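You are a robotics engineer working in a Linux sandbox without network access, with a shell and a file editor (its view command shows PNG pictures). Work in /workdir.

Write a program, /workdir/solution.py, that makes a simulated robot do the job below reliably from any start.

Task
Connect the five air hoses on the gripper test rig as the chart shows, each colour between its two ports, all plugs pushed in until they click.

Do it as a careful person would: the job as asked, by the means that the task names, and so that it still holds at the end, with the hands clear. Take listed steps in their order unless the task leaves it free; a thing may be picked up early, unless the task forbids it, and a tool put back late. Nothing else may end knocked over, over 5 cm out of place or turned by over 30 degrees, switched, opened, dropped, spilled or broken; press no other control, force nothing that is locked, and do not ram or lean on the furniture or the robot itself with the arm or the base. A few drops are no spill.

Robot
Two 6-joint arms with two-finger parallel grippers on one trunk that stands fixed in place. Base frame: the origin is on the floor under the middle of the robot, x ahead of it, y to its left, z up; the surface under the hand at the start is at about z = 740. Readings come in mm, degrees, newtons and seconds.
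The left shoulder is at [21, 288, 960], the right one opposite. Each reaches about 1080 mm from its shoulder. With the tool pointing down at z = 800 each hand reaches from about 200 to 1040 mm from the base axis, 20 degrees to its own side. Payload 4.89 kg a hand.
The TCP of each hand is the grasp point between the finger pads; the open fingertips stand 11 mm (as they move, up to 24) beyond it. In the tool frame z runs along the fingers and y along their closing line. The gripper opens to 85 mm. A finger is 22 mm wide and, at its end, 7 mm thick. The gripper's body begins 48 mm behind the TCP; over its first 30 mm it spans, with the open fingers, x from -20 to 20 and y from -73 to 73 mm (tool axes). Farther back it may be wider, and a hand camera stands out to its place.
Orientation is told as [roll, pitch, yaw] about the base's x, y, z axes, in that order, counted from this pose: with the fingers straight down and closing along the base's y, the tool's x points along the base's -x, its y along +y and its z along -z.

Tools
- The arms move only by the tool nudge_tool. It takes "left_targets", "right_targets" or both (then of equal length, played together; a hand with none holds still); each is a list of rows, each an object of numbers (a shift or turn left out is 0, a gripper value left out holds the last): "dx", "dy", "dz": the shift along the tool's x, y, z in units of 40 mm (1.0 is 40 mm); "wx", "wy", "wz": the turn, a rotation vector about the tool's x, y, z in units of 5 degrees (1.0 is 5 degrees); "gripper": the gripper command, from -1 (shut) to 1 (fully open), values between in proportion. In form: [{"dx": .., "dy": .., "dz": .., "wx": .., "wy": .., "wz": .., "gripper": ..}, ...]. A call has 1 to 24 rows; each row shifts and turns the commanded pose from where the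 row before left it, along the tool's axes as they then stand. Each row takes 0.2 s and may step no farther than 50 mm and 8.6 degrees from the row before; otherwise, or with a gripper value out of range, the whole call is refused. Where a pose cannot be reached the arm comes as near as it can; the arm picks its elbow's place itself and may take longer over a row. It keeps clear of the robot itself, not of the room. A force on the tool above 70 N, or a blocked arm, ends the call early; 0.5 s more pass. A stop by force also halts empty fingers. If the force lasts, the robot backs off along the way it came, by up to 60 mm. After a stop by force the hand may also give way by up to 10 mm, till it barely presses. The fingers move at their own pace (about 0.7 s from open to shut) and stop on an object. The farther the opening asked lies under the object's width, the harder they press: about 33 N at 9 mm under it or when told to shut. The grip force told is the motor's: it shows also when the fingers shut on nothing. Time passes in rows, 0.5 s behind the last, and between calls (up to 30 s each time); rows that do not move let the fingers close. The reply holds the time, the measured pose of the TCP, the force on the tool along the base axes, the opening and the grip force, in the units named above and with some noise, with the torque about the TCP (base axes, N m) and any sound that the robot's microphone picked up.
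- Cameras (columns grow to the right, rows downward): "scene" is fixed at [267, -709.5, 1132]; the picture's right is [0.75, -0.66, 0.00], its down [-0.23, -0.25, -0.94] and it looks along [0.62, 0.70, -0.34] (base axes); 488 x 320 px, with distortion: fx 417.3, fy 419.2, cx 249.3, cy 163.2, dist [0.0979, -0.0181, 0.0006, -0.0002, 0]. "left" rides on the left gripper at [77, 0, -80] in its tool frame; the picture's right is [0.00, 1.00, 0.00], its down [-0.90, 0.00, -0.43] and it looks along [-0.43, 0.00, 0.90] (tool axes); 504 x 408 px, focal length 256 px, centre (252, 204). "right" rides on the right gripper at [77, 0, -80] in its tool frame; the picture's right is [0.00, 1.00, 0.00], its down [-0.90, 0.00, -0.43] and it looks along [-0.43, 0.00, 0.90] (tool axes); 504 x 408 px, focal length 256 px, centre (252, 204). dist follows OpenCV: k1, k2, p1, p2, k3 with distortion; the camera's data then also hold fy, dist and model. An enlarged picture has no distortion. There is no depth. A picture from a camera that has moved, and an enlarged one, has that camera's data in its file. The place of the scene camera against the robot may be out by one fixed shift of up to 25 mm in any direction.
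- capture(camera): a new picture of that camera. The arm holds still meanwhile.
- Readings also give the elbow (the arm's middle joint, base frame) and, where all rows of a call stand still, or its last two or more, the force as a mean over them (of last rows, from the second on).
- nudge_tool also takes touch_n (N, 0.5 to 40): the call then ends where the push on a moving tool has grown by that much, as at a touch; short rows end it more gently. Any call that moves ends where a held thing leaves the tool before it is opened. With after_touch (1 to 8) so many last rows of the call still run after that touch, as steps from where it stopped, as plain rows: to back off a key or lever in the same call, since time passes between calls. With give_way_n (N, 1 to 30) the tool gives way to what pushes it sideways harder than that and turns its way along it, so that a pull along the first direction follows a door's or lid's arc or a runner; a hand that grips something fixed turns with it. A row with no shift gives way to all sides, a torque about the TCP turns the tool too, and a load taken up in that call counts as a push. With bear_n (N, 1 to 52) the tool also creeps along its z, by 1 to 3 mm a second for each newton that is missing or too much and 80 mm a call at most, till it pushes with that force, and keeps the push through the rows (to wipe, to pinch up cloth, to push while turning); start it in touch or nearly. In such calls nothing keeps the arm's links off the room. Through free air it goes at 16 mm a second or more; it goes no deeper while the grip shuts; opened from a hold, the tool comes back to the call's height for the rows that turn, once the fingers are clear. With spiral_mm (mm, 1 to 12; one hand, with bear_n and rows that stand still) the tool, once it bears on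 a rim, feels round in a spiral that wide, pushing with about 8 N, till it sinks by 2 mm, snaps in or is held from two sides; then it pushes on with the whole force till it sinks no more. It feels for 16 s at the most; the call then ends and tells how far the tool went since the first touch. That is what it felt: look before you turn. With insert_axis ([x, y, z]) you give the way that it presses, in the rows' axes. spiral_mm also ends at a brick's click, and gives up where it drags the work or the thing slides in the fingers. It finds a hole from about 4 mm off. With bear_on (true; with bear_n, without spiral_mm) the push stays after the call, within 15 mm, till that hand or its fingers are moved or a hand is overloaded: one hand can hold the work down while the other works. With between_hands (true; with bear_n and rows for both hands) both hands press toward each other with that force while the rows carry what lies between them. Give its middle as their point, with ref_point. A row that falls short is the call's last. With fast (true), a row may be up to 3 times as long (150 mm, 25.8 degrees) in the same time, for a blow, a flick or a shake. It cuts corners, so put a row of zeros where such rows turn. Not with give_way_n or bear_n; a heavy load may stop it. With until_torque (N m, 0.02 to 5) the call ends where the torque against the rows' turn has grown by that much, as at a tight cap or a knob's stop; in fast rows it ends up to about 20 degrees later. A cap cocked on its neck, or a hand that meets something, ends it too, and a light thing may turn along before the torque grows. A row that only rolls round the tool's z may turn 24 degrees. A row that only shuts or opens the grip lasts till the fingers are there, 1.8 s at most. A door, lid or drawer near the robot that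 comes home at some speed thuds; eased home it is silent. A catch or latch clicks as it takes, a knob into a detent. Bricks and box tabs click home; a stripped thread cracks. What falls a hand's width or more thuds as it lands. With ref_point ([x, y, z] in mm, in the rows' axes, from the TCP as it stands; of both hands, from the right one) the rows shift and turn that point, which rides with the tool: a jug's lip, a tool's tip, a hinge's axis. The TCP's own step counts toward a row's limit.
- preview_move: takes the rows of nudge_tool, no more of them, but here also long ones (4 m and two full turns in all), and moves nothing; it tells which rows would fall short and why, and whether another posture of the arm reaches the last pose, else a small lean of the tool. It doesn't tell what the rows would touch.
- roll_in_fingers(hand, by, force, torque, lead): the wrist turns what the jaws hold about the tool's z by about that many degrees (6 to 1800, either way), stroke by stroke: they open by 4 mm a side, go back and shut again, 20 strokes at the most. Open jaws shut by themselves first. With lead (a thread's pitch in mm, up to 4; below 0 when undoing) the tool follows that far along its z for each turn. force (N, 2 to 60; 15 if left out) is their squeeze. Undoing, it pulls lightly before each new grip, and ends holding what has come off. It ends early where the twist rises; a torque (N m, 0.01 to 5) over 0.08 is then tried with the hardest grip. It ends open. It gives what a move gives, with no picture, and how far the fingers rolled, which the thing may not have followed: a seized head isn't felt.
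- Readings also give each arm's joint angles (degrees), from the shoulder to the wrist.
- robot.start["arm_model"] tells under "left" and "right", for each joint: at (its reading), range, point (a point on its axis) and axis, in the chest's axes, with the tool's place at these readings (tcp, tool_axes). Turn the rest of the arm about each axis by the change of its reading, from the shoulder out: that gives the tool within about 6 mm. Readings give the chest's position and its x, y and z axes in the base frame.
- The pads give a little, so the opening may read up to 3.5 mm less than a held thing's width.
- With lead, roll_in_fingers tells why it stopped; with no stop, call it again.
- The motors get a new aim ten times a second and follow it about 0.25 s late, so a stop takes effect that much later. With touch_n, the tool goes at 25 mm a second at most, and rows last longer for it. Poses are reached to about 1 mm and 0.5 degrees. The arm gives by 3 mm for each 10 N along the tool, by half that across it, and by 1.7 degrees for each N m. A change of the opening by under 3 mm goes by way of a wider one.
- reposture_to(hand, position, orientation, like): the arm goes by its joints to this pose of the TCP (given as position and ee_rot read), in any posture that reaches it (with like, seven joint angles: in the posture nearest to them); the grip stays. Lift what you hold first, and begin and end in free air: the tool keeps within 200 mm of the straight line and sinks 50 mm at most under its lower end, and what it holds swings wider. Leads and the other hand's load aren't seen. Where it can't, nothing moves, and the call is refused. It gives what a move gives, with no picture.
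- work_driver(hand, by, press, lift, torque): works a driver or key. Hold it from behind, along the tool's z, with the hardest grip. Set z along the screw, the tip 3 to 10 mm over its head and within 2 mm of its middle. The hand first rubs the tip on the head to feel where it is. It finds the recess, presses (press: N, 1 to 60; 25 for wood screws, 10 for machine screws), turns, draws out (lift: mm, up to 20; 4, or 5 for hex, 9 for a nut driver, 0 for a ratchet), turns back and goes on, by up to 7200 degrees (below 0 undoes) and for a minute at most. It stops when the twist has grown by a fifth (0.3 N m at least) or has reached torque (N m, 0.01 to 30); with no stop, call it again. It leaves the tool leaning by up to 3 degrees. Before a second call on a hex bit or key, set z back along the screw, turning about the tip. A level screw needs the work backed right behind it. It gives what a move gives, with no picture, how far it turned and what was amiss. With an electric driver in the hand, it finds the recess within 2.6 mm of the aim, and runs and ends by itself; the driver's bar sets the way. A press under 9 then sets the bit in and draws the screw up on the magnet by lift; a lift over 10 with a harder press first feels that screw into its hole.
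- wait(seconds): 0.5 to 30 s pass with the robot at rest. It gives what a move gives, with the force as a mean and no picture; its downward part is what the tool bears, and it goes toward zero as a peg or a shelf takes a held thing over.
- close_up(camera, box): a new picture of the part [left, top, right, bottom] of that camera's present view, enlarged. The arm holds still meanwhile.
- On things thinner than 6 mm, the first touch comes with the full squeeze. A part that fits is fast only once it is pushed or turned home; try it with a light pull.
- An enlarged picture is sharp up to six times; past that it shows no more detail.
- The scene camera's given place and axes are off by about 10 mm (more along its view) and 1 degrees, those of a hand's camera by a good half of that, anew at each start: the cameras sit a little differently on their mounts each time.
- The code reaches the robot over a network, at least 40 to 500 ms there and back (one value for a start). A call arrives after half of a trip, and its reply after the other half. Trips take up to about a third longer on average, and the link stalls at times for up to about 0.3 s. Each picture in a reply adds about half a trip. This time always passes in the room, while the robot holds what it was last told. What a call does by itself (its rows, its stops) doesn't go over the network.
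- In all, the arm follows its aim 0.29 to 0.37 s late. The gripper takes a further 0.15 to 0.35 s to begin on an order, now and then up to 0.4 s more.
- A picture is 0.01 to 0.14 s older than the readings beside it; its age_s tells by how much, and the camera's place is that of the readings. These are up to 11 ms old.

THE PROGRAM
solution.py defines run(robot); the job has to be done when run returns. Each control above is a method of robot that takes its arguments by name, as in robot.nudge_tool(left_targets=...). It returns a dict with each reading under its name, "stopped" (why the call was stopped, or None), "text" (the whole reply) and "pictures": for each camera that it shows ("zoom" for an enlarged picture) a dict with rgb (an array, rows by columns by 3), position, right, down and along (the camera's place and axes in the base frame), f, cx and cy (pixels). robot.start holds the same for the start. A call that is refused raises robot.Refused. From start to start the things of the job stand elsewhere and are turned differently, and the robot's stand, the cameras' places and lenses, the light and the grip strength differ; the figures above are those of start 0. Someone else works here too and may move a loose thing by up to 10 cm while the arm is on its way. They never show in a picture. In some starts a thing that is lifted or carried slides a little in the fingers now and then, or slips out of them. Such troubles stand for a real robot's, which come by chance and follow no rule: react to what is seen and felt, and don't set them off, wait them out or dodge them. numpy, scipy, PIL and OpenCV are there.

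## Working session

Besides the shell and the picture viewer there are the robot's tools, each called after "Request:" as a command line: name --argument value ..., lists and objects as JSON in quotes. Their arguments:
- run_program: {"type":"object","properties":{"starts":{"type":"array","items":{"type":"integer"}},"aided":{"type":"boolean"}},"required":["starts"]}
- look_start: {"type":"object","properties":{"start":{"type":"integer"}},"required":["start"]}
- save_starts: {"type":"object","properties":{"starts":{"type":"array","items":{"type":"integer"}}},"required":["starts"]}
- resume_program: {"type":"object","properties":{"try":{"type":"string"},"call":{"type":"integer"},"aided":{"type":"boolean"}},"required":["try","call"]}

Start 0 reads:
t: 0.0
left_position: [543.3, 137.8, 1095.6]
left_ee_rot: [0.0, 0.0, 0.0]
left_wrist_force: [1.4, -0.4, 0.0]
left_ft_torque: [-0.05, 0.02, 0.02]
left_opening: 85.3
left_finger_force: 0.0
left_joint angles: [16.4, 7.3, 0.0, 89.2, 96.5, 90.0, 16.4]
left_elbow: [110.1, 400.5, 1380.0]
right_position: [582.9, -420.7, 1068.3]
right_ee_rot: [0.0, 0.0, 0.0]
right_wrist_force: [0.3, 0.2, 0.3]
right_ft_torque: [-0.02, -0.04, -0.04]
right_opening: 85.2
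right_finger_force: 0.1
right_joint angles: [-14.9, 2.8, 0.0, 98.1, 100.9, 90.0, -14.9]
right_elbow: [82.7, -417.9, 1386.5]
chest position: [-0.0, 0.3, 959.8]
chest axes: [[1.0, 0.0, 0.0], [0.0, 1.0, 0.0], [0.0, 0.0, 1.0]]
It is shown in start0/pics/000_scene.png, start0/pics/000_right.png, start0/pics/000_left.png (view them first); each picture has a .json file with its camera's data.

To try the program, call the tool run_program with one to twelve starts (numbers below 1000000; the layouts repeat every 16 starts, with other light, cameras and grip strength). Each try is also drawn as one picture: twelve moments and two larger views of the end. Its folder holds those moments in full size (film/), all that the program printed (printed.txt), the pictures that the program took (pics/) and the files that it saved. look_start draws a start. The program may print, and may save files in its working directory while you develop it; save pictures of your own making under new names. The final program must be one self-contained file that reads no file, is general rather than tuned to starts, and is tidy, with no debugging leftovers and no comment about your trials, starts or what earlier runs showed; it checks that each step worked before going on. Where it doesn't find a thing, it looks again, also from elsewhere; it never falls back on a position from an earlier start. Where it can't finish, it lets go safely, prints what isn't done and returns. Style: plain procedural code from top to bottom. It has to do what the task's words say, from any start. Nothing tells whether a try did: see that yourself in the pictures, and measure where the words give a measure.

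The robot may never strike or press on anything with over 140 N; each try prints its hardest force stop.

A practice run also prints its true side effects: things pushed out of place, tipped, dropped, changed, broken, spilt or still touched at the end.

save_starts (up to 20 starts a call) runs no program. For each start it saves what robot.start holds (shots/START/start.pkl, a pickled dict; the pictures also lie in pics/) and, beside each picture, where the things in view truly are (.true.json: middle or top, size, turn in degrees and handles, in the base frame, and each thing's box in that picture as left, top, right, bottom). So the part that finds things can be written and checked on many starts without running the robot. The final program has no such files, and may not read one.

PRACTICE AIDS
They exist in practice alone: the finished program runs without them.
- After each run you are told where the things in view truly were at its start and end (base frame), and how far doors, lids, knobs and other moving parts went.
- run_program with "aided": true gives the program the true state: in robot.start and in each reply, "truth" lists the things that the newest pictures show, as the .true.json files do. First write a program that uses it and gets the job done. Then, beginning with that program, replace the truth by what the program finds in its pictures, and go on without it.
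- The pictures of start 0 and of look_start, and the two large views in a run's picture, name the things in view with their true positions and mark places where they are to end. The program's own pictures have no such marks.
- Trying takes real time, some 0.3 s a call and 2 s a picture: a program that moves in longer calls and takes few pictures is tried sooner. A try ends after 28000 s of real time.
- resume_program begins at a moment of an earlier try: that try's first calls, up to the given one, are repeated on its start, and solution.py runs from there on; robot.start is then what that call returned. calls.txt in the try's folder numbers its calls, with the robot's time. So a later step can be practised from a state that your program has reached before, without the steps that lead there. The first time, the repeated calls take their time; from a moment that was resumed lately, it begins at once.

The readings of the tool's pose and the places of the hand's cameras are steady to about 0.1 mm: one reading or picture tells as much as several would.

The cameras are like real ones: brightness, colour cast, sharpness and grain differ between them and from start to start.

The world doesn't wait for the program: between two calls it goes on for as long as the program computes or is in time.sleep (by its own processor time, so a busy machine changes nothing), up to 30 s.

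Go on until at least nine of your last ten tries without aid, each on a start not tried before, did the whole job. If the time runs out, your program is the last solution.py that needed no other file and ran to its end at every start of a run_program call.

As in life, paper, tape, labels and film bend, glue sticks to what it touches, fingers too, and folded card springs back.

```bash
cd /workdir; ls -laR . | head -50; cat start0/pics/*.json; nproc; free -g
```

```text
.:
total 16
drwxr-xr-x  4 agent agent 4096 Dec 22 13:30 .
drwxr-xr-x 22 root  root  4096 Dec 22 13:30 ..
drwxr-xr-x  2 agent agent 4096 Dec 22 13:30 pics
drwxr-xr-x  3 agent agent 4096 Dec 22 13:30 start0

./pics:
total 8
drwxr-xr-x 2 agent agent 4096 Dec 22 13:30 .
drwxr-xr-x 4 agent agent 4096 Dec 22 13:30 ..

./start0:
total 12
drwxr-xr-x 3 agent agent 4096 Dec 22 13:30 .
drwxr-xr-x 4 agent agent 4096 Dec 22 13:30 ..
drwxr-xr-x 2 agent agent 4096 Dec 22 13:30 pics

./start0/pics:
total 768
drwxr-xr-x 2 agent agent   4096 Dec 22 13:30 .
drwxr-xr-x 3 agent agent   4096 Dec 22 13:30 ..
-rw-r--r-- 1 agent agent    193 Jan  1  1970 000_left.json
-rw-r--r-- 1 agent agent 268270 Jan  1  1970 000_left.png
-rw-r--r-- 1 agent agent    193 Jan  1  1970 000_right.json
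-rw-r--r-- 1 agent agent 258935 Jan  1  1970 000_right.png
-rw-r--r-- 1 agent agent    275 Jan  1  1970 000_scene.json
-rw-r--r-- 1 agent agent 233246 Jan  1  1970 000_scene.png
{"position": [466.1, 138.5, 1175.0], "right": [0.0003, 1.0, -0.0009], "down": [0.9025, 0.0001, 0.4306], "along": [0.4306, -0.0009, -0.9025], "f": 255.5, "cx": 252.0, "cy": 204.0, "age_s": 0.04}{"position": [505.5, -420.9, 1147.4], "right": [0.0006, 1.0, -0.0], "down": [0.9028, -0.0005, 0.4301], "along": [0.4301, -0.0003, -0.9028], "f": 255.5, "cx": 252.0, "cy": 204.0, "age_s": 0.031}{"position": [267.0, -709.5, 1132.0], "right": [0.7472, -0.6646, 0.0], "down": [-0.2258, -0.2539, -0.9405], "along": [0.625, 0.7028, -0.3398], "f": 417.3, "cx": 249.3, "cy": 163.2, "fy": 419.2, "dist": [0.0979, -0.0181, 0.0006, -0.0002, 0], "model": "radial", "age_s": 0.037}2
               total        used        free      shared  buff/cache   available
Mem:               3           0           3           0           0           3
Swap:              0           0           0
```

View /workdir/start0/pics/000_scene.png

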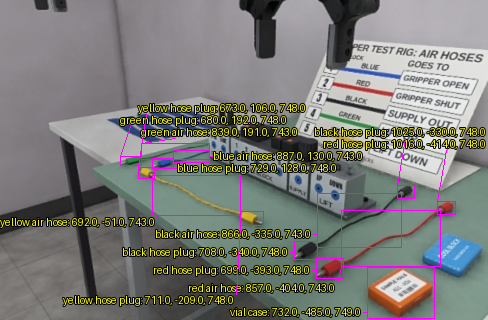

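View /workdir/start0/pics/000_right.png

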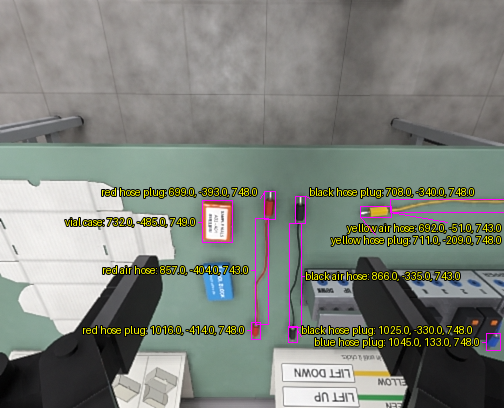

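View /workdir/start0/pics/000_left.png

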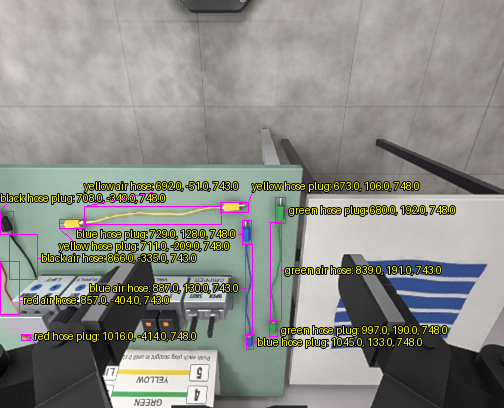

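Request:
save_starts --starts '[0,1,2,3,4,5,6,7,8,9,10,11,12,13,14,15]'

```text
shots/0: start.pkl, pics/000_scene.true.json, pics/000_right.true.json, pics/000_left.true.json
shots/1: start.pkl, pics/000_scene.true.json, pics/000_right.true.json, pics/000_left.true.json
shots/2: start.pkl, pics/000_scene.true.json, pics/000_right.true.json, pics/000_left.true.json
shots/3: start.pkl, pics/000_scene.true.json, pics/000_right.true.json, pics/000_left.true.json
shots/4: start.pkl, pics/000_scene.true.json, pics/000_right.true.json, pics/000_left.true.json
shots/5: start.pkl, pics/000_scene.true.json, pics/000_right.true.json, pics/000_left.true.json
shots/6: start.pkl, pics/000_scene.true.json, pics/000_right.true.json, pics/000_left.true.json
shots/7: start.pkl, pics/000_scene.true.json, pics/000_right.true.json, pics/000_left.true.json
shots/8: start.pkl, pics/000_scene.true.json, pics/000_right.true.json, pics/000_left.true.json
shots/9: start.pkl, pics/000_scene.true.json, pics/000_right.true.json, pics/000_left.true.json
shots/10: start.pkl, pics/000_scene.true.json, pics/000_right.true.json, pics/000_left.true.json
shots/11: start.pkl, pics/000_scene.true.json, pics/000_right.true.json, pics/000_left.true.json
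shots/12: start.pkl, pics/000_scene.true.json, pics/000_right.true.json, pics/000_left.true.json
shots/13: start.pkl, pics/000_scene.true.json, pics/000_right.true.json, pics/000_left.true.json
shots/14: start.pkl, pics/000_scene.true.json, pics/000_right.true.json, pics/000_left.true.json
shots/15: start.pkl, pics/000_scene.true.json, pics/000_right.true.json, pics/000_left.true.json
```

Request:
look_start --start 1

```text
t: 0.0
left_position: [540.2, 150.0, 1105.6]
left_ee_rot: [0.0, 0.0, 0.0]
left_wrist_force: [0.0, -0.2, -0.6]
left_ft_torque: [0.0, 0.0, 0.02]
left_opening: 85.2
left_finger_force: 0.1
left_joint angles: [15.2, 5.9, 0.0, 89.3, 95.2, 90.0, 15.2]
left_elbow: [102.2, 401.0, 1384.7]
right_position: [650.9, -304.8, 1057.9]
right_ee_rot: [0.0, 0.0, 0.0]
right_wrist_force: [0.3, -0.2, 0.0]
right_ft_torque: [0.0, 0.01, -0.02]
right_opening: 85.2
right_finger_force: 0.1
right_joint angles: [-1.8, 13.9, 0.0, 86.8, 100.7, 90.0, -1.8]
right_elbow: [160.9, -417.0, 1369.9]
chest position: [0.0, -0.1, 960.0]
chest axes: [[1.0, -0.0004, 0.0], [0.0004, 1.0, 0.0], [0.0, 0.0, 1.0]]
pictures: runs/002_start1/pics/000_scene.png, runs/002_start1/pics/000_right.png, runs/002_start1/pics/000_left.png
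```

```bash
cd /workdir; cat shots/0/pics/000_scene.true.json; echo; cat shots/0/pics/000_left.true.json | head -c 1500; python3 -c "
import pickle
d=pickle.load(open('shots/0/start.pkl','rb'))
for k,v in d.items():
    if k!='pictures': print(k,repr(v))
print({k:{a:(b if a!='rgb' else b.shape) for a,b in v.items()} for k,v in d['pictures'].items()})
"; python3 -V; pip list 2>/dev/null; fc-list | head
```

```text
{"time_s": 0.0, "things": [{"name": "blue air hose", "centre": [887.0, 130.0, 743.0], "corners": [[752.0, 128.0, 748.0], [1022.0, 132.0, 748.0], [1022.0, 132.0, 748.0], [752.0, 128.0, 748.0]], "top_z": 748.0, "box": [173, 150, 209, 162]}, {"name": "blue hose plug", "centre": [729.0, 128.0, 748.0], "size": [15.0, 18.0, 51.0], "yaw": 133.0, "tilt": 90, "foot_top_z": [740.0, 755.0], "box": [152, 158, 173, 168]}, {"name": "blue hose plug", "centre": [1045.0, 133.0, 748.0], "size": [15.0, 18.0, 51.0], "yaw": 109.0, "tilt": 90, "foot_top_z": [740.0, 755.0]}, {"name": "red air hose", "centre": [857.0, -404.0, 743.0], "corners": [[992.0, -413.0, 748.0], [992.0, -413.0, 748.0], [723.0, -395.0, 748.0], [723.0, -395.0, 748.0]], "top_z": 748.0, "box": [341, 210, 440, 266]}, {"name": "red hose plug", "centre": [699.0, -393.0, 748.0], "size": [15.0, 18.0, 51.0], "yaw": 107.0, "tilt": 90, "foot_top_z": [740.0, 755.0], "box": [316, 258, 343, 278]}, {"name": "red hose plug", "centre": [1016.0, -414.0, 748.0], "size": [15.0, 18.0, 51.0], "yaw": 111.0, "tilt": 90, "foot_top_z": [740.0, 755.0], "box": [437, 201, 455, 214]}, {"name": "black air hose", "centre": [866.0, -335.0, 743.0], "corners": [[732.0, -339.0, 748.0], [1001.0, -330.0, 748.0], [1001.0, -330.0, 748.0], [732.0, -339.0, 748.0]], "top_z": 748.0, "box": [317, 193, 401, 247]}, {"name": "black hose plug", "centre": [708.0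, -340.0, 748.0], "size": [15.0, 18.0, 51.0], "yaw": 117.0, "tilt": 90, "foot_top_z": [740.0, 755.0], "box": [294, 241, 317, 259]}, {"name": "black hose plug", "centre": [1025.0, -330.0, 748.0], "size": [15.0, 18.0, 51.0], "yaw": 109.0, "tilt": 90, "foot_top_z": [740.0, 755.0], "box": [397, 185, 414, 198]}, {"name": "green air hose", "centre": [839.0, 191.0, 743.0], "corners": [[974.0, 190.0, 748.0], [974.0, 190.0, 748.0], [704.0, 192.0, 748.0], [704.0, 192.0, 748.0]], "top_z": 748.0, "box": [141, 143, 209, 159]}, {"name": "green hose plug", "centre": [680.0, 192.0, 748.0], "size": [15.0, 18.0, 51.0], "yaw": 115.0, "tilt": 90, "foot_top_z": [740.0, 755.0], "box": [120, 156, 141, 165]}, {"name": "green hose plug", "centre": [997.0, 190.0, 748.0], "size": [15.0, 18.0, 51.0], "yaw": 107.0, "tilt": 90, "foot_top_z": [740.0, 755.0]}, {"name": "yellow air hose", "centre": [692.0, -51.0, 743.0], "corners": [[709.0, -185.0, 748.0], [709.0, -185.0, 748.0], [676.0, 83.0, 748.0], [676.0, 83.0, 748.0]], "top_z": 748.0, "box": [152, 175, 240, 215]}, {"name": "yellow hose plug", "centre": [673.0, 106.0, 748.0], "size": [15.0, 18.0, 51.0], "yaw": 21.0, "tilt": 90, "foot_top_z": [740.0, 755.0], "box": [138, 167, 154, 178]}, {"name": "yellow hose plug", "centre": [711.0, -209.0, 748.0], "size": [15.0, 18.0, 51.0], "yaw": 48.0, "tilt": 90, "foot_top_z": [740.0, 755.0], "box": [240, 211, 263, 225]}, {"name": "vial case", "centre": [732.0, -485.0, 749.0], "size": [74.0, 51.0, 18.0], "yaw": -4.0, "tilt": 0, "foot_top_z": [740.0, 758.0], "box": [367, 267, 434, 318]}]}
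{"time_s": 0.0, "things": [{"name": "blue air hose", "centre": [887.0, 130.0, 743.0], "corners": [[752.0, 128.0, 748.0], [1022.0, 132.0, 748.0], [1022.0, 132.0, 748.0], [752.0, 128.0, 748.0]], "top_z": 748.0, "box": [245, 244, 252, 335]}, {"name": "blue hose plug", "centre": [729.0, 128.0, 748.0], "size": [15.0, 18.0, 51.0], "yaw": 133.0, "tilt": 90, "foot_top_z": [740.0, 755.0], "box": [242, 220, 251, 244]}, {"name": "blue hose plug", "centre": [1045.0, 133.0, 748.0], "size": [15.0, 18.0, 51.0], "yaw": 109.0, "tilt": 90, "foot_top_z": [740.0, 755.0], "box": [246, 334, 253, 349]}, {"name": "red air hose", "centre": [857.0, -404.0, 743.0], "corners": [[992.0, -413.0, 748.0], [992.0, -413.0, 748.0], [723.0, -395.0, 748.0], [723.0, -395.0, 748.0]], "top_z": 748.0, "box": [0, 261, 19, 314]}, {"name": "red hose plug", "centre": [699.0, -393.0, 748.0], "size": [15.0, 18.0, 51.0], "yaw": 107.0, "tilt": 90, "foot_top_z": [740.0, 755.0]}, {"name": "red hose plug", "centre": [1016.0, -414.0, 748.0], "size": [15.0, 18.0, 51.0], "yaw": 111.0, "tilt": 90, "foot_top_z": [740.0, 755.0], "box": [21, 334, 30, 340]}, {"name": "black air hose", "centre": [866.0, -335.0, 743.0], "corners": [[732.0, -339.0, 748.0], [1001.0, -330.0, 748.0], [1001.0, -330.0, 748.0], [732.0, -339.0, 748.0]], "top_z": 748.0, "box": [9, 234, 37, 279]}, {"name": "black hose plug", "centre": [708.0, -340.0, 748.0], "size": [15.0, 18.0, 51.0], "yaw": 117.0, "tilt": 90, "foot_top_z": [740.0, 755.0], "box": [0, 211, 13, 23stopped None
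text 't: 0.0\nleft_position: [543.3, 137.8, 1095.6]\nleft_ee_rot: [0.0, 0.0, 0.0]\nleft_wrist_force: [1.4, -0.4, 0.0]\nleft_ft_torque: [-0.05, 0.02, 0.02]\nleft_opening: 85.3\nleft_finger_force: 0.0\nleft_joint angles: [16.4, 7.3, 0.0, 89.2, 96.5, 90.0, 16.4]\nleft_elbow: [110.1, 400.5, 1380.0]\nright_position: [582.9, -420.7, 1068.3]\nright_ee_rot: [0.0, 0.0, 0.0]\nright_wrist_force: [0.3, 0.2, 0.3]\nright_ft_torque: [-0.02, -0.04, -0.04]\nright_opening: 85.2\nright_finger_force: 0.1\nright_joint angles: [-14.9, 2.8, 0.0, 98.1, 100.9, 90.0, -14.9]\nright_elbow: [82.7, -417.9, 1386.5]\nchest position: [-0.0, 0.3, 959.8]\nchest axes: [[1.0, 0.0, 0.0], [0.0, 1.0, 0.0], [0.0, 0.0, 1.0]]'
t 0.0
left_position [543.3, 137.8, 1095.6]
left_ee_rot [0.0, 0.0, 0.0]
left_wrist_force [1.4, -0.4, 0.0]
left_ft_torque [-0.05, 0.02, 0.02]
left_opening 85.3
left_finger_force 0.0
left_joint angles [16.4, 7.3, 0.0, 89.2, 96.5, 90.0, 16.4]
left_elbow [110.1, 400.5, 1380.0]
right_position [582.9, -420.7, 1068.3]
right_ee_rot [0.0, 0.0, 0.0]
right_wrist_force [0.3, 0.2, 0.3]
right_ft_torque [-0.02, -0.04, -0.04]
right_opening 85.2
right_finger_force 0.1
right_joint angles [-14.9, 2.8, 0.0, 98.1, 100.9, 90.0, -14.9]
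right_elbow [82.7, -417.9, 1386.5]
chest position [-0.0, 0.3, 959.8]
chest axes [[1.0, 0.0, 0.0], [0.0, 1.0, 0.0], [0.0, 0.0, 1.0]]
arm_model {'left': {'at': [16.42, 7.27, 0.0, 89.18, 96.48, 89.99, 16.43], 'range': [[-170.0, 170.0], [-95.0, 112.0], [0.0, 0.0], [2.0, 164.0], [-66.0, 273.0], [-170.0, 170.0], [-175.0, 175.0]], 'point': [[60.0, 420.0, 0.0], [21.0, 287.6, 0.0], [21.0, 287.6, 0.0], [109.6, 398.1, 421.6], [483.3, 288.0, 377.5], [447.4, 166.2, 377.5], [543.3, 137.9, 277.6]], 'axis': [[0.0, 0.0, -1.0], [0.2826, 0.9592, 0.0], [0.0, 0.0, 0.0], [0.2826, 0.9592, 0.0], [-0.2826, -0.9592, 0.0], [0.9592, -0.2826, 0.0004], [-0.0003, 0.0003, 1.0]], 'slides': [False, False, False, False, False, False, False], 'tcp': [543.4, 137.8, 135.5], 'tool_axes': [[-1.0, -0.0002, -0.0003], [-0.0002, 1.0, -0.0003], [0.0003, -0.0003, -1.0]]}, 'right': {'at': [-14.93, 2.77, 0.0, 98.14, 100.91, 90.0, -14.93], 'range': [[-170.0, 170.0], [-95.0, 112.0], [0.0, 0.0], [2.0, 164.0], [-66.0, 273.0], [-170.0, 170.0], [-175.0, 175.0]], 'point': [[60.0, -420.0, 0.0], [95.6, -286.7, 0.0], [95.6, -286.7, 0.0], [81.6, -418.5, 424.5], [453.6, -517.7, 350.3], [486.3, -395.0, 350.3], [582.9, -420.7, 250.3]], 'axis': [[0.0, 0.0, 1.0], [0.2576, 0.9662, 0.0], [0.0, 0.0, 0.0], [0.2576, 0.9662, 0.0], [-0.2576, -0.9662, 0.0], [-0.9662, 0.2576, 0.0], [0.0, 0.0, -1.0]], 'slides': [False, False, False, False, False, False, False], 'tcp': [582.9, -420.7, 108.3], 'tool_axes': [[-1.0, 0.0, 0.0], [0.0, 1.0, 0.0], [0.0, 0.0, -1.0]]}}
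{'scene': {'position': array([ 267. , -709.5, 1132. ]), 'right': array([ 0.7472, -0.6646,  0.    ]), 'down': array([-0.2258, -0.2539, -0.9405]), 'along': array([ 0.625 ,  0.7028, -0.3398]), 'f': 417.3, 'cx': 249.3, 'cy': 163.2, 'fy': 419.2, 'dist': array([ 0.0979, -0.0181,  0.0006, -0.0002,  0.    ]), 'model': 'radial', 'age_s': 0.037, 'rgb': (320, 488, 3)}, 'right': {'position': array([ 505.5, -420.9, 1147.4]), 'right': array([ 6.e-04,  1.e+00, -0.e+00]), 'down': array([ 9.028e-01, -5.000e-04,  4.301e-01]), 'along': array([ 4.301e-01, -3.000e-04, -9.028e-01]), 'f': 255.5, 'cx': 252.0, 'cy': 204.0, 'age_s': 0.031, 'rgb': (408, 504, 3)}, 'left': {'position': array([ 466.1,  138.5, 1175. ]), 'right': array([ 3.e-04,  1.e+00, -9.e-04]), 'down': array([9.025e-01, 1.000e-04, 4.306e-01]), 'along': array([ 4.306e-01, -9.000e-04, -9.025e-01]), 'f': 255.5, 'cx': 252.0, 'cy': 204.0, 'age_s': 0.04, 'rgb': (408, 504, 3)}}
Python 3.13.15bash: fc-list: command not found
```

```bash
cd /workdir; mkdir -p v; cat > mont.py <<'E'
import pickle,numpy as np,cv2
for cam in ['scene','left','right']:
  for h in range(2):
    ims=[]
    for s in range(h*8,h*8+8):
        d=pickle.load(open(f'shots/{s}/start.pkl','rb'))
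        im=np.ascontiguousarray(d['pictures'][cam]['rgb'][:,:,::-1]).copy()
        cv2.putText(im,str(s),(5,20),0,0.7,(0,0,255),2)
        ims.append(im)
    ims.append(ims[0]*0)
    cv2.imwrite(f'v/{cam}{h}.png',np.vstack([np.hstack(ims[i*3:i*3+3]) for i in range(3)]))
E
python3 mont.py
```

```text
(no output)
```

View /workdir/v/scene0.png

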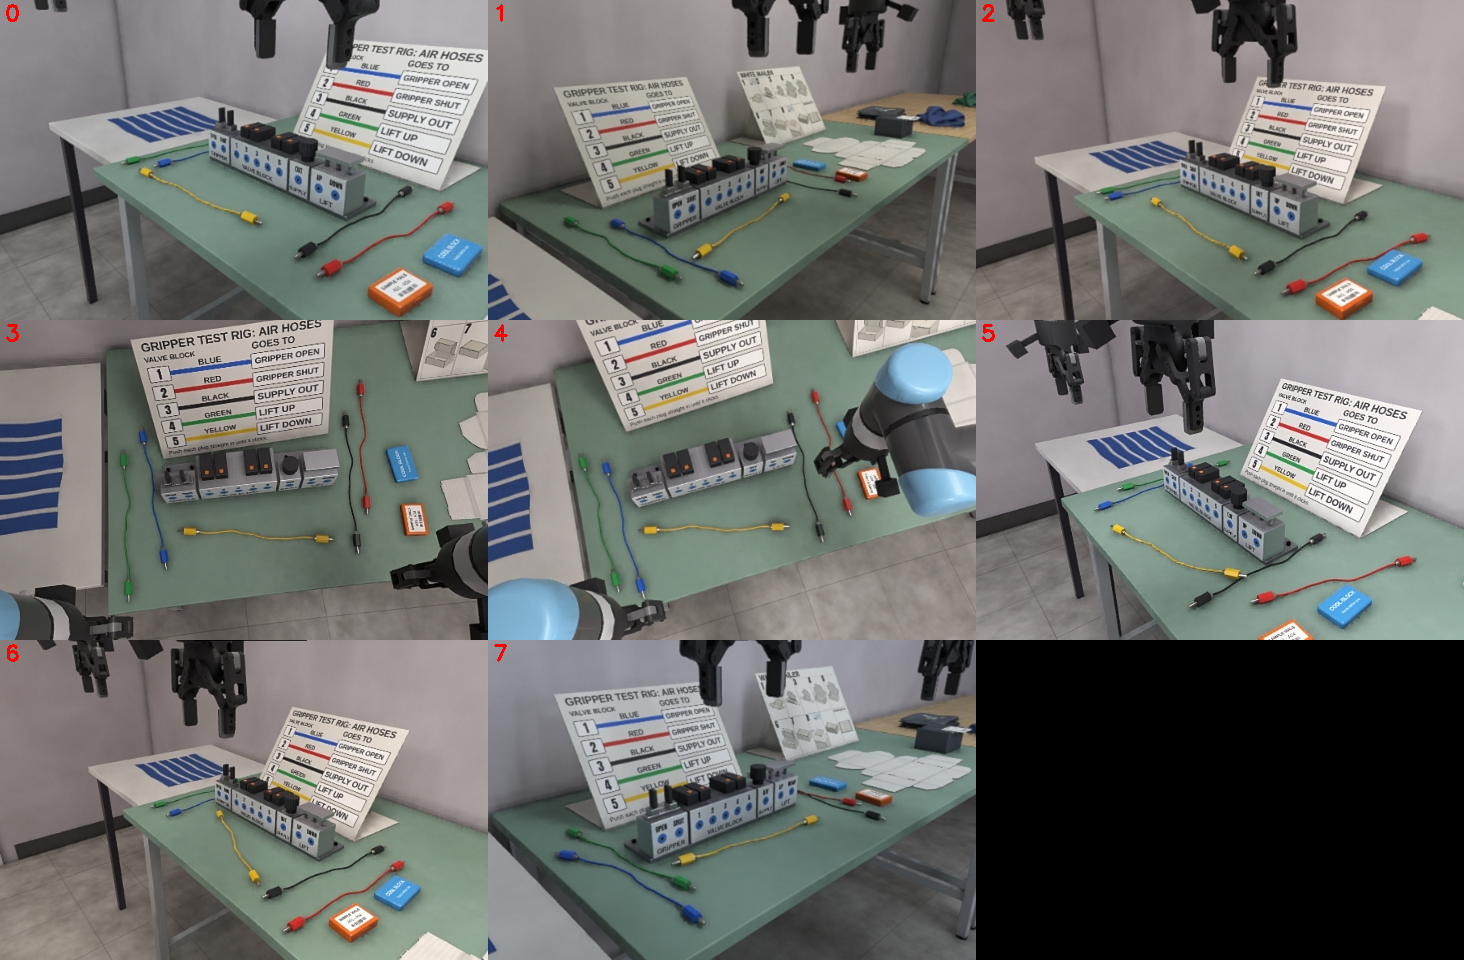

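View /workdir/v/scene1.png

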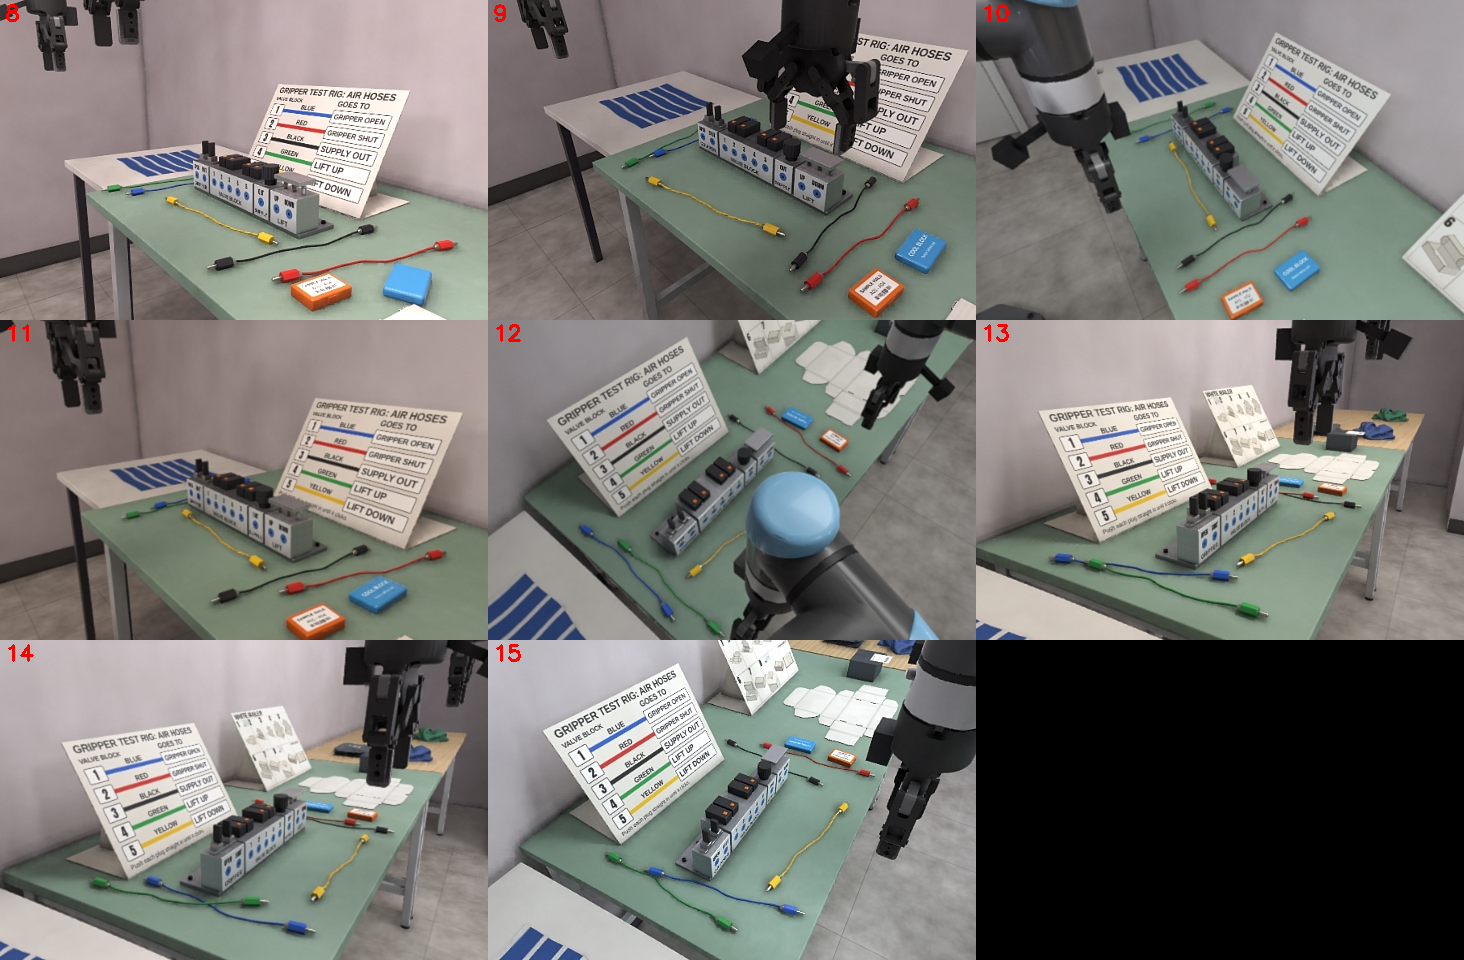

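```bash
cd /workdir; cat > tr.py <<'E'
import json,pickle,numpy as np
for s in range(16):
    T={}
    for c in ['scene','left','right']:
        for t in json.load(open(f'shots/{s}/pics/000_{c}.true.json'))['things']:
            T[(t['name'],tuple(t['centre']))]=t
    d=pickle.load(open(f'shots/{s}/start.pkl','rb'))
    print(s,d['left_position'],d['right_position'],d['chest position'],d['pictures']['left']['f'],d['pictures']['right']['f'],d['pictures']['left']['rgb'].shape,d['pictures']['scene']['position'], d['pictures']['left'].get('dist'))
    print('   ',' '.join(f"{k[0].split()[0][:3]}{tuple(int(x) for x in k[1])}" for k in sorted(T) if 'plug' in k[0]))
    print('   ',' '.join(f"{k[0]}{tuple(int(x) for x in k[1])}" for k in sorted(T) if 'hose' not in k[0]))
E
python3 tr.py; python3 -c "
import cv2,scipy,numpy,PIL;print(cv2.__version__,scipy.__version__,numpy.__version__,PIL.__version__)
import matplotlib"
```

```text
0 [543.3, 137.8, 1095.6] [582.9, -420.7, 1068.3] [-0.0, 0.3, 959.8] 255.5 255.5 (408, 504, 3) [ 267.  -709.5 1132. ] None
    bla(708, -340, 748) bla(1025, -330, 748) blu(729, 128, 748) blu(1045, 133, 748) gre(680, 192, 748) gre(997, 190, 748) red(699, -393, 748) red(1016, -414, 748) yel(673, 106, 748) yel(711, -209, 748)
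    vial case(732, -485, 749)
1 [540.2, 150.0, 1105.6] [650.9, -304.8, 1057.9] [0.0, -0.1, 960.0] 255.5 255.5 (408, 504, 3) [ 278.1  531.6 1129.6] None
    bla(677, -346, 748) bla(992, -314, 748) blu(648, 123, 748) blu(965, 126, 748) gre(733, 174, 748) gre(1050, 181, 748) red(734, -430, 748) red(1050, -452, 748) yel(743, 95, 748) yel(778, -220, 748)
    vial case(732, -486, 749)
2 [536.2, 163.9, 1131.0] [672.0, -343.8, 1071.0] [0.1, 0.1, 960.0] 255.5 255.5 (408, 504, 3) [ 244.6 -769.8 1137. ] None
    bla(703, -349, 748) bla(1020, -342, 748) blu(667, 136, 748) blu(984, 127, 748) gre(669, 187, 748) gre(985, 164, 748) red(697, -419, 748) red(1009, -472, 748) yel(704, -283, 748) yel(725, 34, 748)
    vial case(732, -486, 749)
3 [551.3, 99.3, 1092.4] [572.8, -406.5, 1069.9] [0.1, -0.2, 960.1] 255.5 255.5 (408, 504, 3) [ 510.3 -118.3 1739.9] None
    bla(694, -394, 748) bla(1009, -429, 748) blu(708, 51, 748) blu(1022, 90, 748) gre(647, 132, 748) gre(964, 139, 748) red(781, -435, 748) red(1094, -484, 748) yel(711, -320, 748) yel(765, -8, 748)
    vial case(732, -535, 749)
4 [551.7, 98.3, 1098.0] [710.5, -342.0, 1024.4] [0.0, -0.2, 960.1] 255.5 255.5 (408, 504, 3) [ 508.7  -58.9 1727.5] None
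    bla(652, -320, 748) bla(967, -354, 748) blu(649, 122, 748) blu(965, 145, 748) gre(679, 174, 748) gre(995, 199, 748) red(693, -408, 748) red(1009, -438, 748) yel(693, -230, 748) yel(775, 76, 748)
    vial case(732, -486, 749)
5 [641.9, 169.8, 1034.4] [614.3, -329.1, 1117.4] [0.0, -0.0, 960.0] 255.5 255.5 (408, 504, 3) [ 372.6 -741.4 1281.5] None
    bla(676, -277, 748) bla(993, -274, 748) blu(669, 155, 748) blu(973, 229, 748) gre(760, 217, 748) gre(1074, 185, 748) red(769, -342, 748) red(1073, -433, 748) yel(655, 33, 748) yel(767, -260, 750)
    vial case(732, -436, 749)
6 [566.6, 184.4, 1082.6] [550.7, -312.9, 1092.6] [-0.1, 0.0, 959.8] 255.5 255.5 (408, 504, 3) [ 266.5 -744.1 1207.5] None
    bla(674, -339, 748) bla(988, -379, 748) blu(701, 103, 748) blu(1015, 143, 748) gre(691, 181, 748) gre(1008, 195, 748) red(645, -424, 748) red(962, -442, 748) yel(680, -280, 748) yel(799, 14, 748)
    vial case(732, -485, 749)
7 [568.6, 171.8, 1074.9] [566.6, -308.1, 1029.7] [-0.1, -0.0, 960.0] 255.5 255.5 (408, 504, 3) [ 230.1  488.9 1146.5] None
    bla(670, -336, 748) bla(985, -320, 748) blu(660, 185, 748) blu(966, 244, 748) gre(738, 145, 748) gre(1051, 194, 748) red(752, -368, 748) red(1066, -346, 748) yel(753, -215, 748) yel(801, 99, 748)
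    vial case(732, -435, 749)
8 [542.0, 142.8, 1057.2] [512.1, -330.5, 1098.1] [-0.2, 0.0, 959.9] 255.5 255.5 (408, 504, 3) [ 327.3 -885.5 1096.8] None
    bla(660, -330, 748) bla(975, -371, 748) blu(696, 134, 748) blu(1013, 139, 748) gre(658, 201, 748) gre(975, 185, 748) red(721, -424, 748) red(1029, -498, 748) yel(739, 17, 748) yel(784, -296, 748)
    vial case(732, -485, 749)
9 [545.2, 130.2, 1049.9] [634.5, -405.7, 1028.9] [0.1, 0.1, 959.9] 255.5 255.5 (408, 504, 3) [ 282.6 -659.4 1256.5] None
    bla(695, -363, 748) bla(1009, -319, 748) blu(737, 135, 748) blu(1053, 113, 748) gre(660, 141, 748) gre(972, 197, 748) red(676, -406, 748) red(993, -419, 748) yel(658, 30, 748) yel(726, -279, 748)
    vial case(732, -485, 749)
10 [555.5, 74.6, 1115.8] [562.8, -391.0, 1050.1] [-0.0, -0.0, 959.8] 255.5 255.5 (408, 504, 3) [ 535.7 -776.7 1426.2] None
    bla(672, -400, 748) bla(987, -369, 748) blu(741, 56, 748) blu(1058, 65, 748) gre(702, 112, 748) gre(1019, 124, 748) red(655, -455, 748) red(972, -448, 748) yel(773, -337, 748) yel(807, -22, 748)
    vial case(732, -535, 749)
11 [599.6, 161.6, 1122.5] [505.4, -242.2, 1067.4] [-0.0, -0.1, 960.0] 255.5 255.5 (408, 504, 3) [ 329.3 -873.7 1149.2] None
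    bla(666, -343, 748) bla(982, -369, 748) blu(771, 127, 748) blu(1086, 164, 748) gre(687, 107, 748) gre(1004, 125, 748) red(770, -393, 748) red(1078, -469, 748) yel(781, -286, 748) yel(801, 31, 748)
    
12 [544.1, 134.5, 1085.0] [609.7, -323.6, 1082.0] [-0.1, 0.0, 960.0] 255.5 255.5 (408, 504, 3) [ 484.3  281.6 1643.4] None
    bla(716, -345, 748) bla(1032, -363, 748) blu(758, 199, 748) blu(1074, 187, 748) gre(649, 157, 748) gre(966, 153, 748) red(650, -407, 748) red(962, -465, 748) yel(729, -221, 748) yel(778, 92, 748)
    vial case(732, -486, 749)
13 [625.1, 138.8, 1030.7] [636.1, -315.4, 1124.0] [0.1, 0.0, 960.0] 255.5 255.5 (408, 504, 3) [ 479.   648.7 1137.7] None
    bla(656, -383, 748) bla(972, -376, 748) blu(780, 96, 748) blu(1082, 191, 748) gre(694, 160, 748) gre(1010, 176, 748) red(772, -397, 748) red(1089, -371, 748) yel(687, -279, 748) yel(771, 27, 748)
    vial case(732, -486, 749)
14 [540.4, 148.8, 1045.9] [525.4, -323.1, 1088.6] [0.1, 0.0, 960.0] 255.5 255.5 (408, 504, 3) [ 445.1  588.5 1151.8] None
    bla(652, -445, 748) bla(968, -426, 748) blu(669, 65, 748) blu(983, 69, 748) gre(771, 33, 748) gre(1069, 125, 748) red(740, -458, 748) red(1054, -492, 748) yel(680, -365, 748) yel(683, -48, 748)
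    
15 [533.4, 172.1, 1114.1] [562.9, -236.6, 1058.6] [0.2, 0.2, 959.9] 255.5 255.5 (408, 504, 3) [ 539.4  547.7 1454.1] None
    bla(761, -291, 748) bla(1074, -341, 748) blu(653, 121, 748) blu(964, 186, 748) gre(755, 215, 748) gre(1072, 200, 748) red(647, -398, 748) red(964, -383, 748) yel(658, -229, 748) yel(715, 83, 748)
    vial case(732, -436, 749)
4.12.0 1.16.1 2.3.5 12.3.0Traceback (most recent call last):
  File "<string>", line 3, in <module>
    import matplotlib
ModuleNotFoundError: No module named 'matplotlib'
```

View /workdir/v/left1.png

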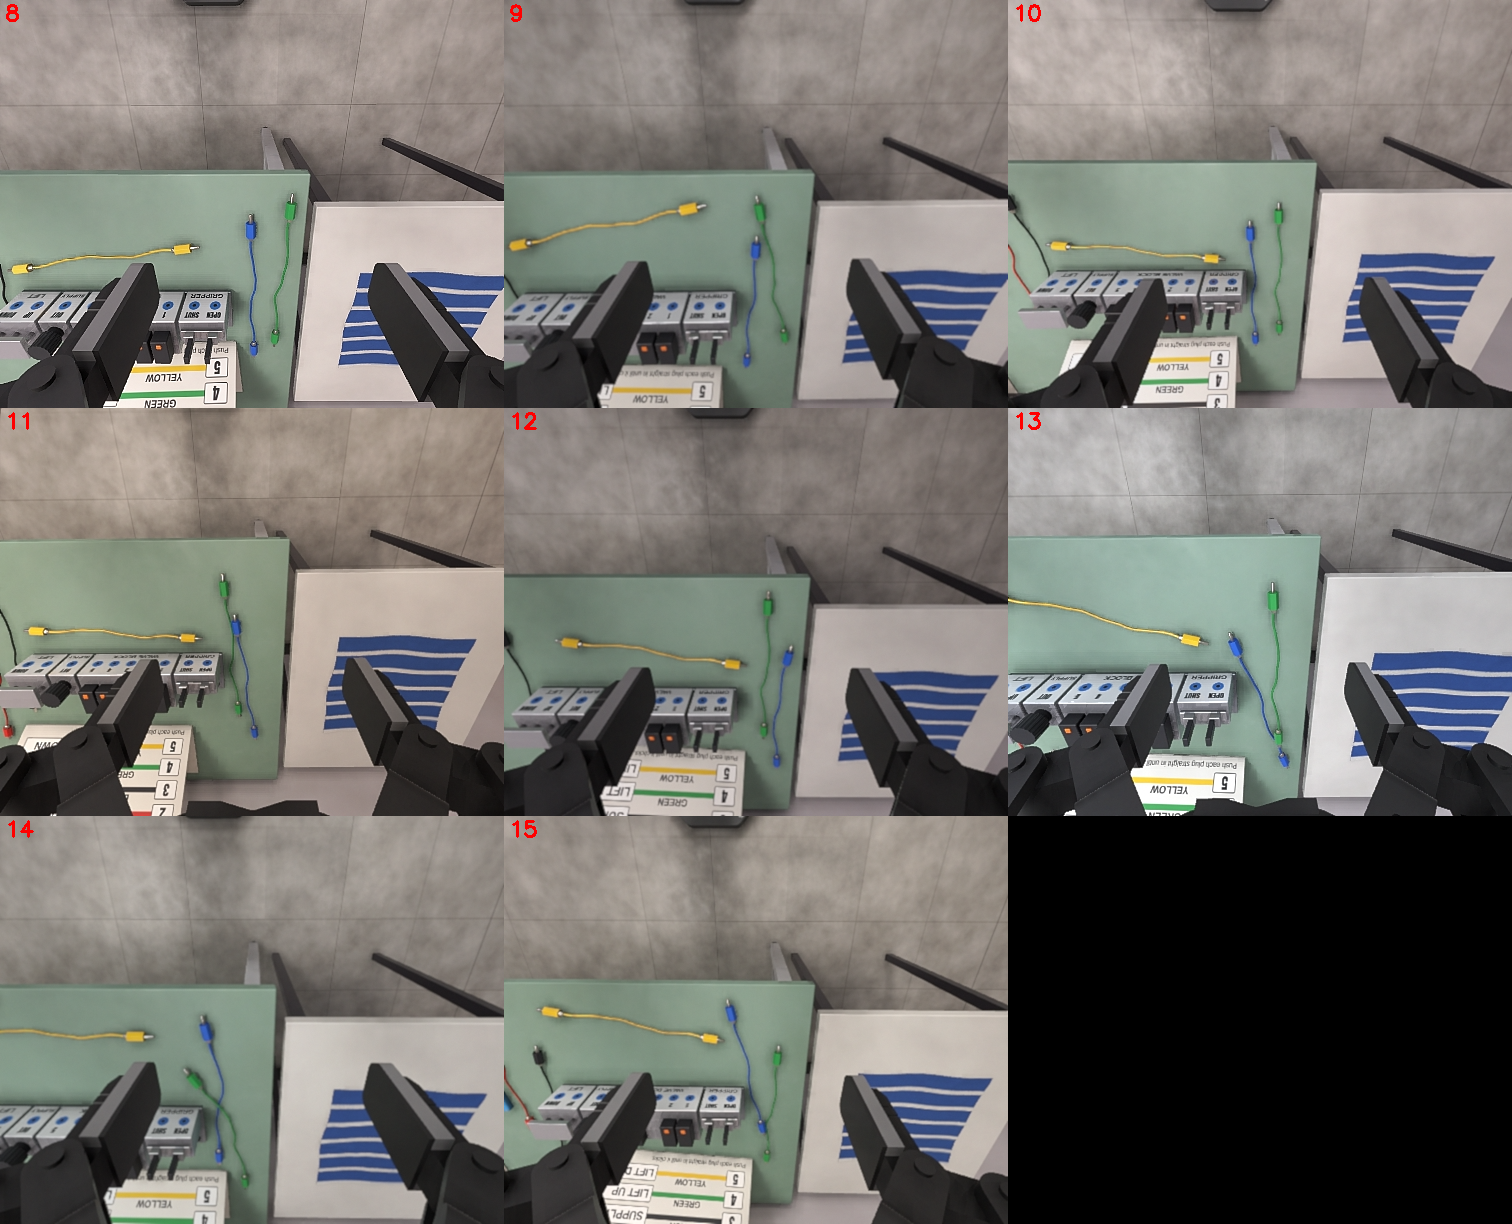

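```bash
cd /workdir; cat > base.py <<'E'
import pickle, time
import numpy as np, cv2
from scipy.spatial.transform import Rotation as Rot
R0=np.diag([-1.,1,-1])
S={}
LOG=[]
def rpy(r,p,y): return Rot.from_euler('xyz',[r,p,y],degrees=True).as_matrix()@R0
def pose(h): return np.array(S[h+'_position'],float), rpy(*S[h+'_ee_rot'])
def note(r):
    S.update(r); return r
def rows_to(p,R,p1,R1,step=40,turn=7.5,n=1):
    w=Rot.from_matrix(R.T@R1).as_rotvec()
    n=max(n,int(np.ceil(np.linalg.norm(p1-p)/step)),int(np.ceil(np.degrees(np.linalg.norm(w))/turn)))
    out=[]
    for i in range(n):
        Ri=R@Rot.from_rotvec(w*i/n).as_matrix()
        d=Ri.T@(p1-p)/n/40; ww=np.degrees(w)/n/5
        out.append(dict(zip(['dx','dy','dz','wx','wy','wz'],map(float,[*d,*ww]))))
    return out
def go(robot,h,p1,R1=None,grip=None,step=40,turn=7.5,**kw):
    p,R=pose(h)
    rows=rows_to(p,R,np.array(p1,float),R if R1 is None else R1,step,turn)
    if grip is not None: rows[0]['gripper']=grip/42.5-1
    for i in range(0,len(rows),24):
        r=note(robot.nudge_tool(**{h+'_targets':rows[i:i+24]},**kw))
        if r['stopped']: print('STOP',r['stopped']); break
    print('go',h,np.round(p1,1),'->',S[h+'_position'],S[h+'_ee_rot'],S[h+'_wrist_force'],S[h+'_opening'],S['t'],list(r['pictures']))
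    return r
def shot(robot,h,box=None,tag=''):
    r=robot.capture(camera=h) if box is None else robot.close_up(camera=h,box=box)
    pic=list(r['pictures'].values())[0]
    LOG.append(dict(pic=pic,h=h,box=box,tag=tag,pose=pose(h) if h!='scene' else None))
    pickle.dump(LOG,open('log.pkl','wb'))
    return r
E
cat base.py > solution.py; cat >> solution.py <<'E'
def run(robot):
    note(robot.start)
    print(robot.start.get('truth'))
    r=go(robot,'left',[560,300,1050],rpy(0,0,0))
    print(r['text'])
    r=go(robot,'right',[680,-100,900],rpy(0,-25,0))
    r=shot(robot,'right'); print(r['text'],r.keys()); print(r.get('truth'))
    r=shot(robot,'right',[0,100,252,304]); print(r['text'],{k:v for k,v in r['pictures']['zoom'].items() if k!='rgb'},r['pictures']['zoom']['rgb'].shape)
    shot(robot,'right',[252,100,504,304])
    shot(robot,'right',[210,170,294,238])
    r=go(robot,'right',[680,-100,1000],rpy(0,-45,0))
    shot(robot,'right',[0,0,504,408])
    r=go(robot,'right',[711,-209,800],rpy(0,0,-83))
    shot(robot,'right')
    shot(robot,'right',[189,160,315,262])
    r=go(robot,'right',[711,-209,800],rpy(0,-15,0))
    shot(robot,'right')
    shot(robot,'right',[168,130,336,266])
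    shot(robot,'scene',[150,80,400,260])
E
```

```text
(no output)
```

Request:
run_program --starts '[0]' --aided true

```text
start 0: the program ran to its end; ended at 15 s after 15 calls; force stops 0; side effects: none; picture: runs/003_start0/film.png
truly, at the start (base frame, mm): blue air hose middle [887.0, 130.0, 743.0]; blue hose plug middle [729.0, 128.0, 748.0], turned 133.0 degrees; blue hose plug middle [1045.0, 133.0, 748.0], turned 109.0 degrees; red air hose middle [857.0, -404.0, 743.0]; red hose plug middle [699.0, -393.0, 748.0], turned 107.0 degrees; red hose plug middle [1016.0, -414.0, 748.0], turned 111.0 degrees; black air hose middle [866.0, -335.0, 743.0]; black hose plug middle [708.0, -340.0, 748.0], turned 117.0 degrees; black hose plug middle [1025.0, -330.0, 748.0], turned 109.0 degrees; green air hose middle [839.0, 191.0, 743.0]; green hose plug middle [680.0, 192.0, 748.0], turned 115.0 degrees; green hose plug middle [997.0, 190.0, 748.0], turned 107.0 degrees; yellow air hose middle [692.0, -51.0, 743.0]; yellow hose plug middle [673.0, 106.0, 748.0], turned 21.0 degrees; yellow hose plug middle [711.0, -209.0, 748.0], turned 48.0 degrees; vial case middle [732.0, -485.0, 749.0], turned -4.0 degrees
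truly, at the end (base frame, mm): blue air hose middle [887.0, 130.0, 743.0]; blue hose plug middle [729.0, 128.0, 748.0], turned 133.0 degrees; blue hose plug middle [1045.0, 133.0, 748.0], turned 109.0 degrees; red air hose middle [857.0, -404.0, 743.0]; red hose plug middle [699.0, -393.0, 748.0], turned 107.0 degrees; red hose plug middle [1016.0, -414.0, 748.0], turned 111.0 degrees; black air hose middle [866.0, -335.0, 743.0]; black hose plug middle [708.0, -340.0, 748.0], turned 117.0 degrees; black hose plug middle [1025.0, -330.0, 748.0], turned 109.0 degrees; green air hose middle [839.0, 191.0, 743.0]; green hose plug middle [680.0, 192.0, 748.0], turned 115.0 degrees; green hose plug middle [997.0, 190.0, 748.0], turned 107.0 degrees; yellow air hose middle [692.0, -51.0, 743.0]; yellow hose plug middle [673.0, 106.0, 748.0], turned 21.0 degrees; yellow hose plug middle [711.0, -209.0, 748.0], turned 48.0 degrees; vial case middle [732.0, -485.0, 749.0], turned -4.0 degrees
0, -395.0, 748.0]], 'top_z': 748.0}, {'name': 'red hose plug', 'centre': [699.0, -393.0, 748.0], 'size': [15.0, 18.0, 51.0], 'yaw': 107.0, 'tilt': 90, 'foot_top_z': [740.0, 755.0]}, {'name': 'red hose plug', 'centre': [1016.0, -414.0, 748.0], 'size': [15.0, 18.0, 51.0], 'yaw': 111.0, 'tilt': 90, 'foot_top_z': [740.0, 755.0]}, {'name': 'black air hose', 'centre': [866.0, -335.0, 743.0], 'corners': [[732.0, -339.0, 748.0], [1001.0, -330.0, 748.0], [1001.0, -330.0, 748.0], [732.0, -339.0, 748.0]], 'top_z': 748.0}, {'name': 'black hose plug', 'centre': [708.0, -340.0, 748.0], 'size': [15.0, 18.0, 51.0], 'yaw': 117.0, 'tilt': 90, 'foot_top_z': [740.0, 755.0]}, {'name': 'black hose plug', 'centre': [1025.0, -330.0, 748.0], 'size': [15.0, 18.0, 51.0], 'yaw': 109.0, 'tilt': 90, 'foot_top_z': [740.0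, 755.0]}, {'name': 'green air hose', 'centre': [839.0, 191.0, 743.0], 'corners': [[974.0, 190.0, 748.0], [974.0, 190.0, 748.0], [704.0, 192.0, 748.0], [704.0, 192.0, 748.0]], 'top_z': 748.0}, {'name': 'green hose plug', 'centre': [680.0, 192.0, 748.0], 'size': [15.0, 18.0, 51.0], 'yaw': 115.0, 'tilt': 90, 'foot_top_z': [740.0, 755.0]}, {'name': 'green hose plug', 'centre': [997.0, 190.0, 748.0], 'size': [15.0, 18.0, 51.0], 'yaw': 107.0, 'tilt': 90, 'foot_top_z': [740.0, 755.0]}, {'name': 'yellow air hose', 'centre': [692.0, -51.0, 743.0], 'corners': [[709.0, -185.0, 748.0], [709.0, -185.0, 748.0], [676.0, 83.0, 748.0], [676.0, 83.0, 748.0]], 'top_z': 748.0}, {'name': 'yellow hose plug', 'centre': [673.0, 106.0, 748.0], 'size': [15.0, 18.0, 51.0], 'yaw': 21.0, 'tilt': 90, 'foot_top_z': [740.0, 755.0]}, {'name': 'yellow hose plug', 'centre': [711.0, -209.0, 748.0], 'size': [15.0, 18.0, 51.0], 'yaw': 48.0, 'tilt': 90, 'foot_top_z': [740.0, 755.0]}, {'name': 'vial case', 'centre': [732.0, -485.0, 749.0], 'size': [74.0, 51.0, 18.0], 'yaw': -4.0, 'tilt': 0, 'foot_top_z': [740.0, 758.0]}]
2.00 times; it has an f, cx and cy of its own {'position': array([576.3, -99.9, 941. ]), 'right': array([ 3.4e-03,  1.0e+00, -8.0e-04]), 'down': array([ 0.6412, -0.0016,  0.7675]), 'along': array([ 0.7675, -0.0031, -0.6412]), 'f': 511.1, 'cx': 504.0, 'cy': 208.0, 'age_s': 0.019} (408, 504, 3)
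go right [ 680 -100 1000] -> [678.2, -100.3, 1000.3] [0.6, -45.4, -0.1] [0.4, 0.2, 0.1] 85.2 6.8 []
go right [ 711 -209  800] -> [711.8, -210.5, 799.4] [0.0, -0.2, -82.8] [0.3, -0.4, -0.4] 85.2 10.5 []
go right [ 711 -209  800] -> [710.9, -208.6, 800.2] [-0.2, -15.0, 0.1] [-0.5, -0.2, -0.1] 85.2 14.1 []
```

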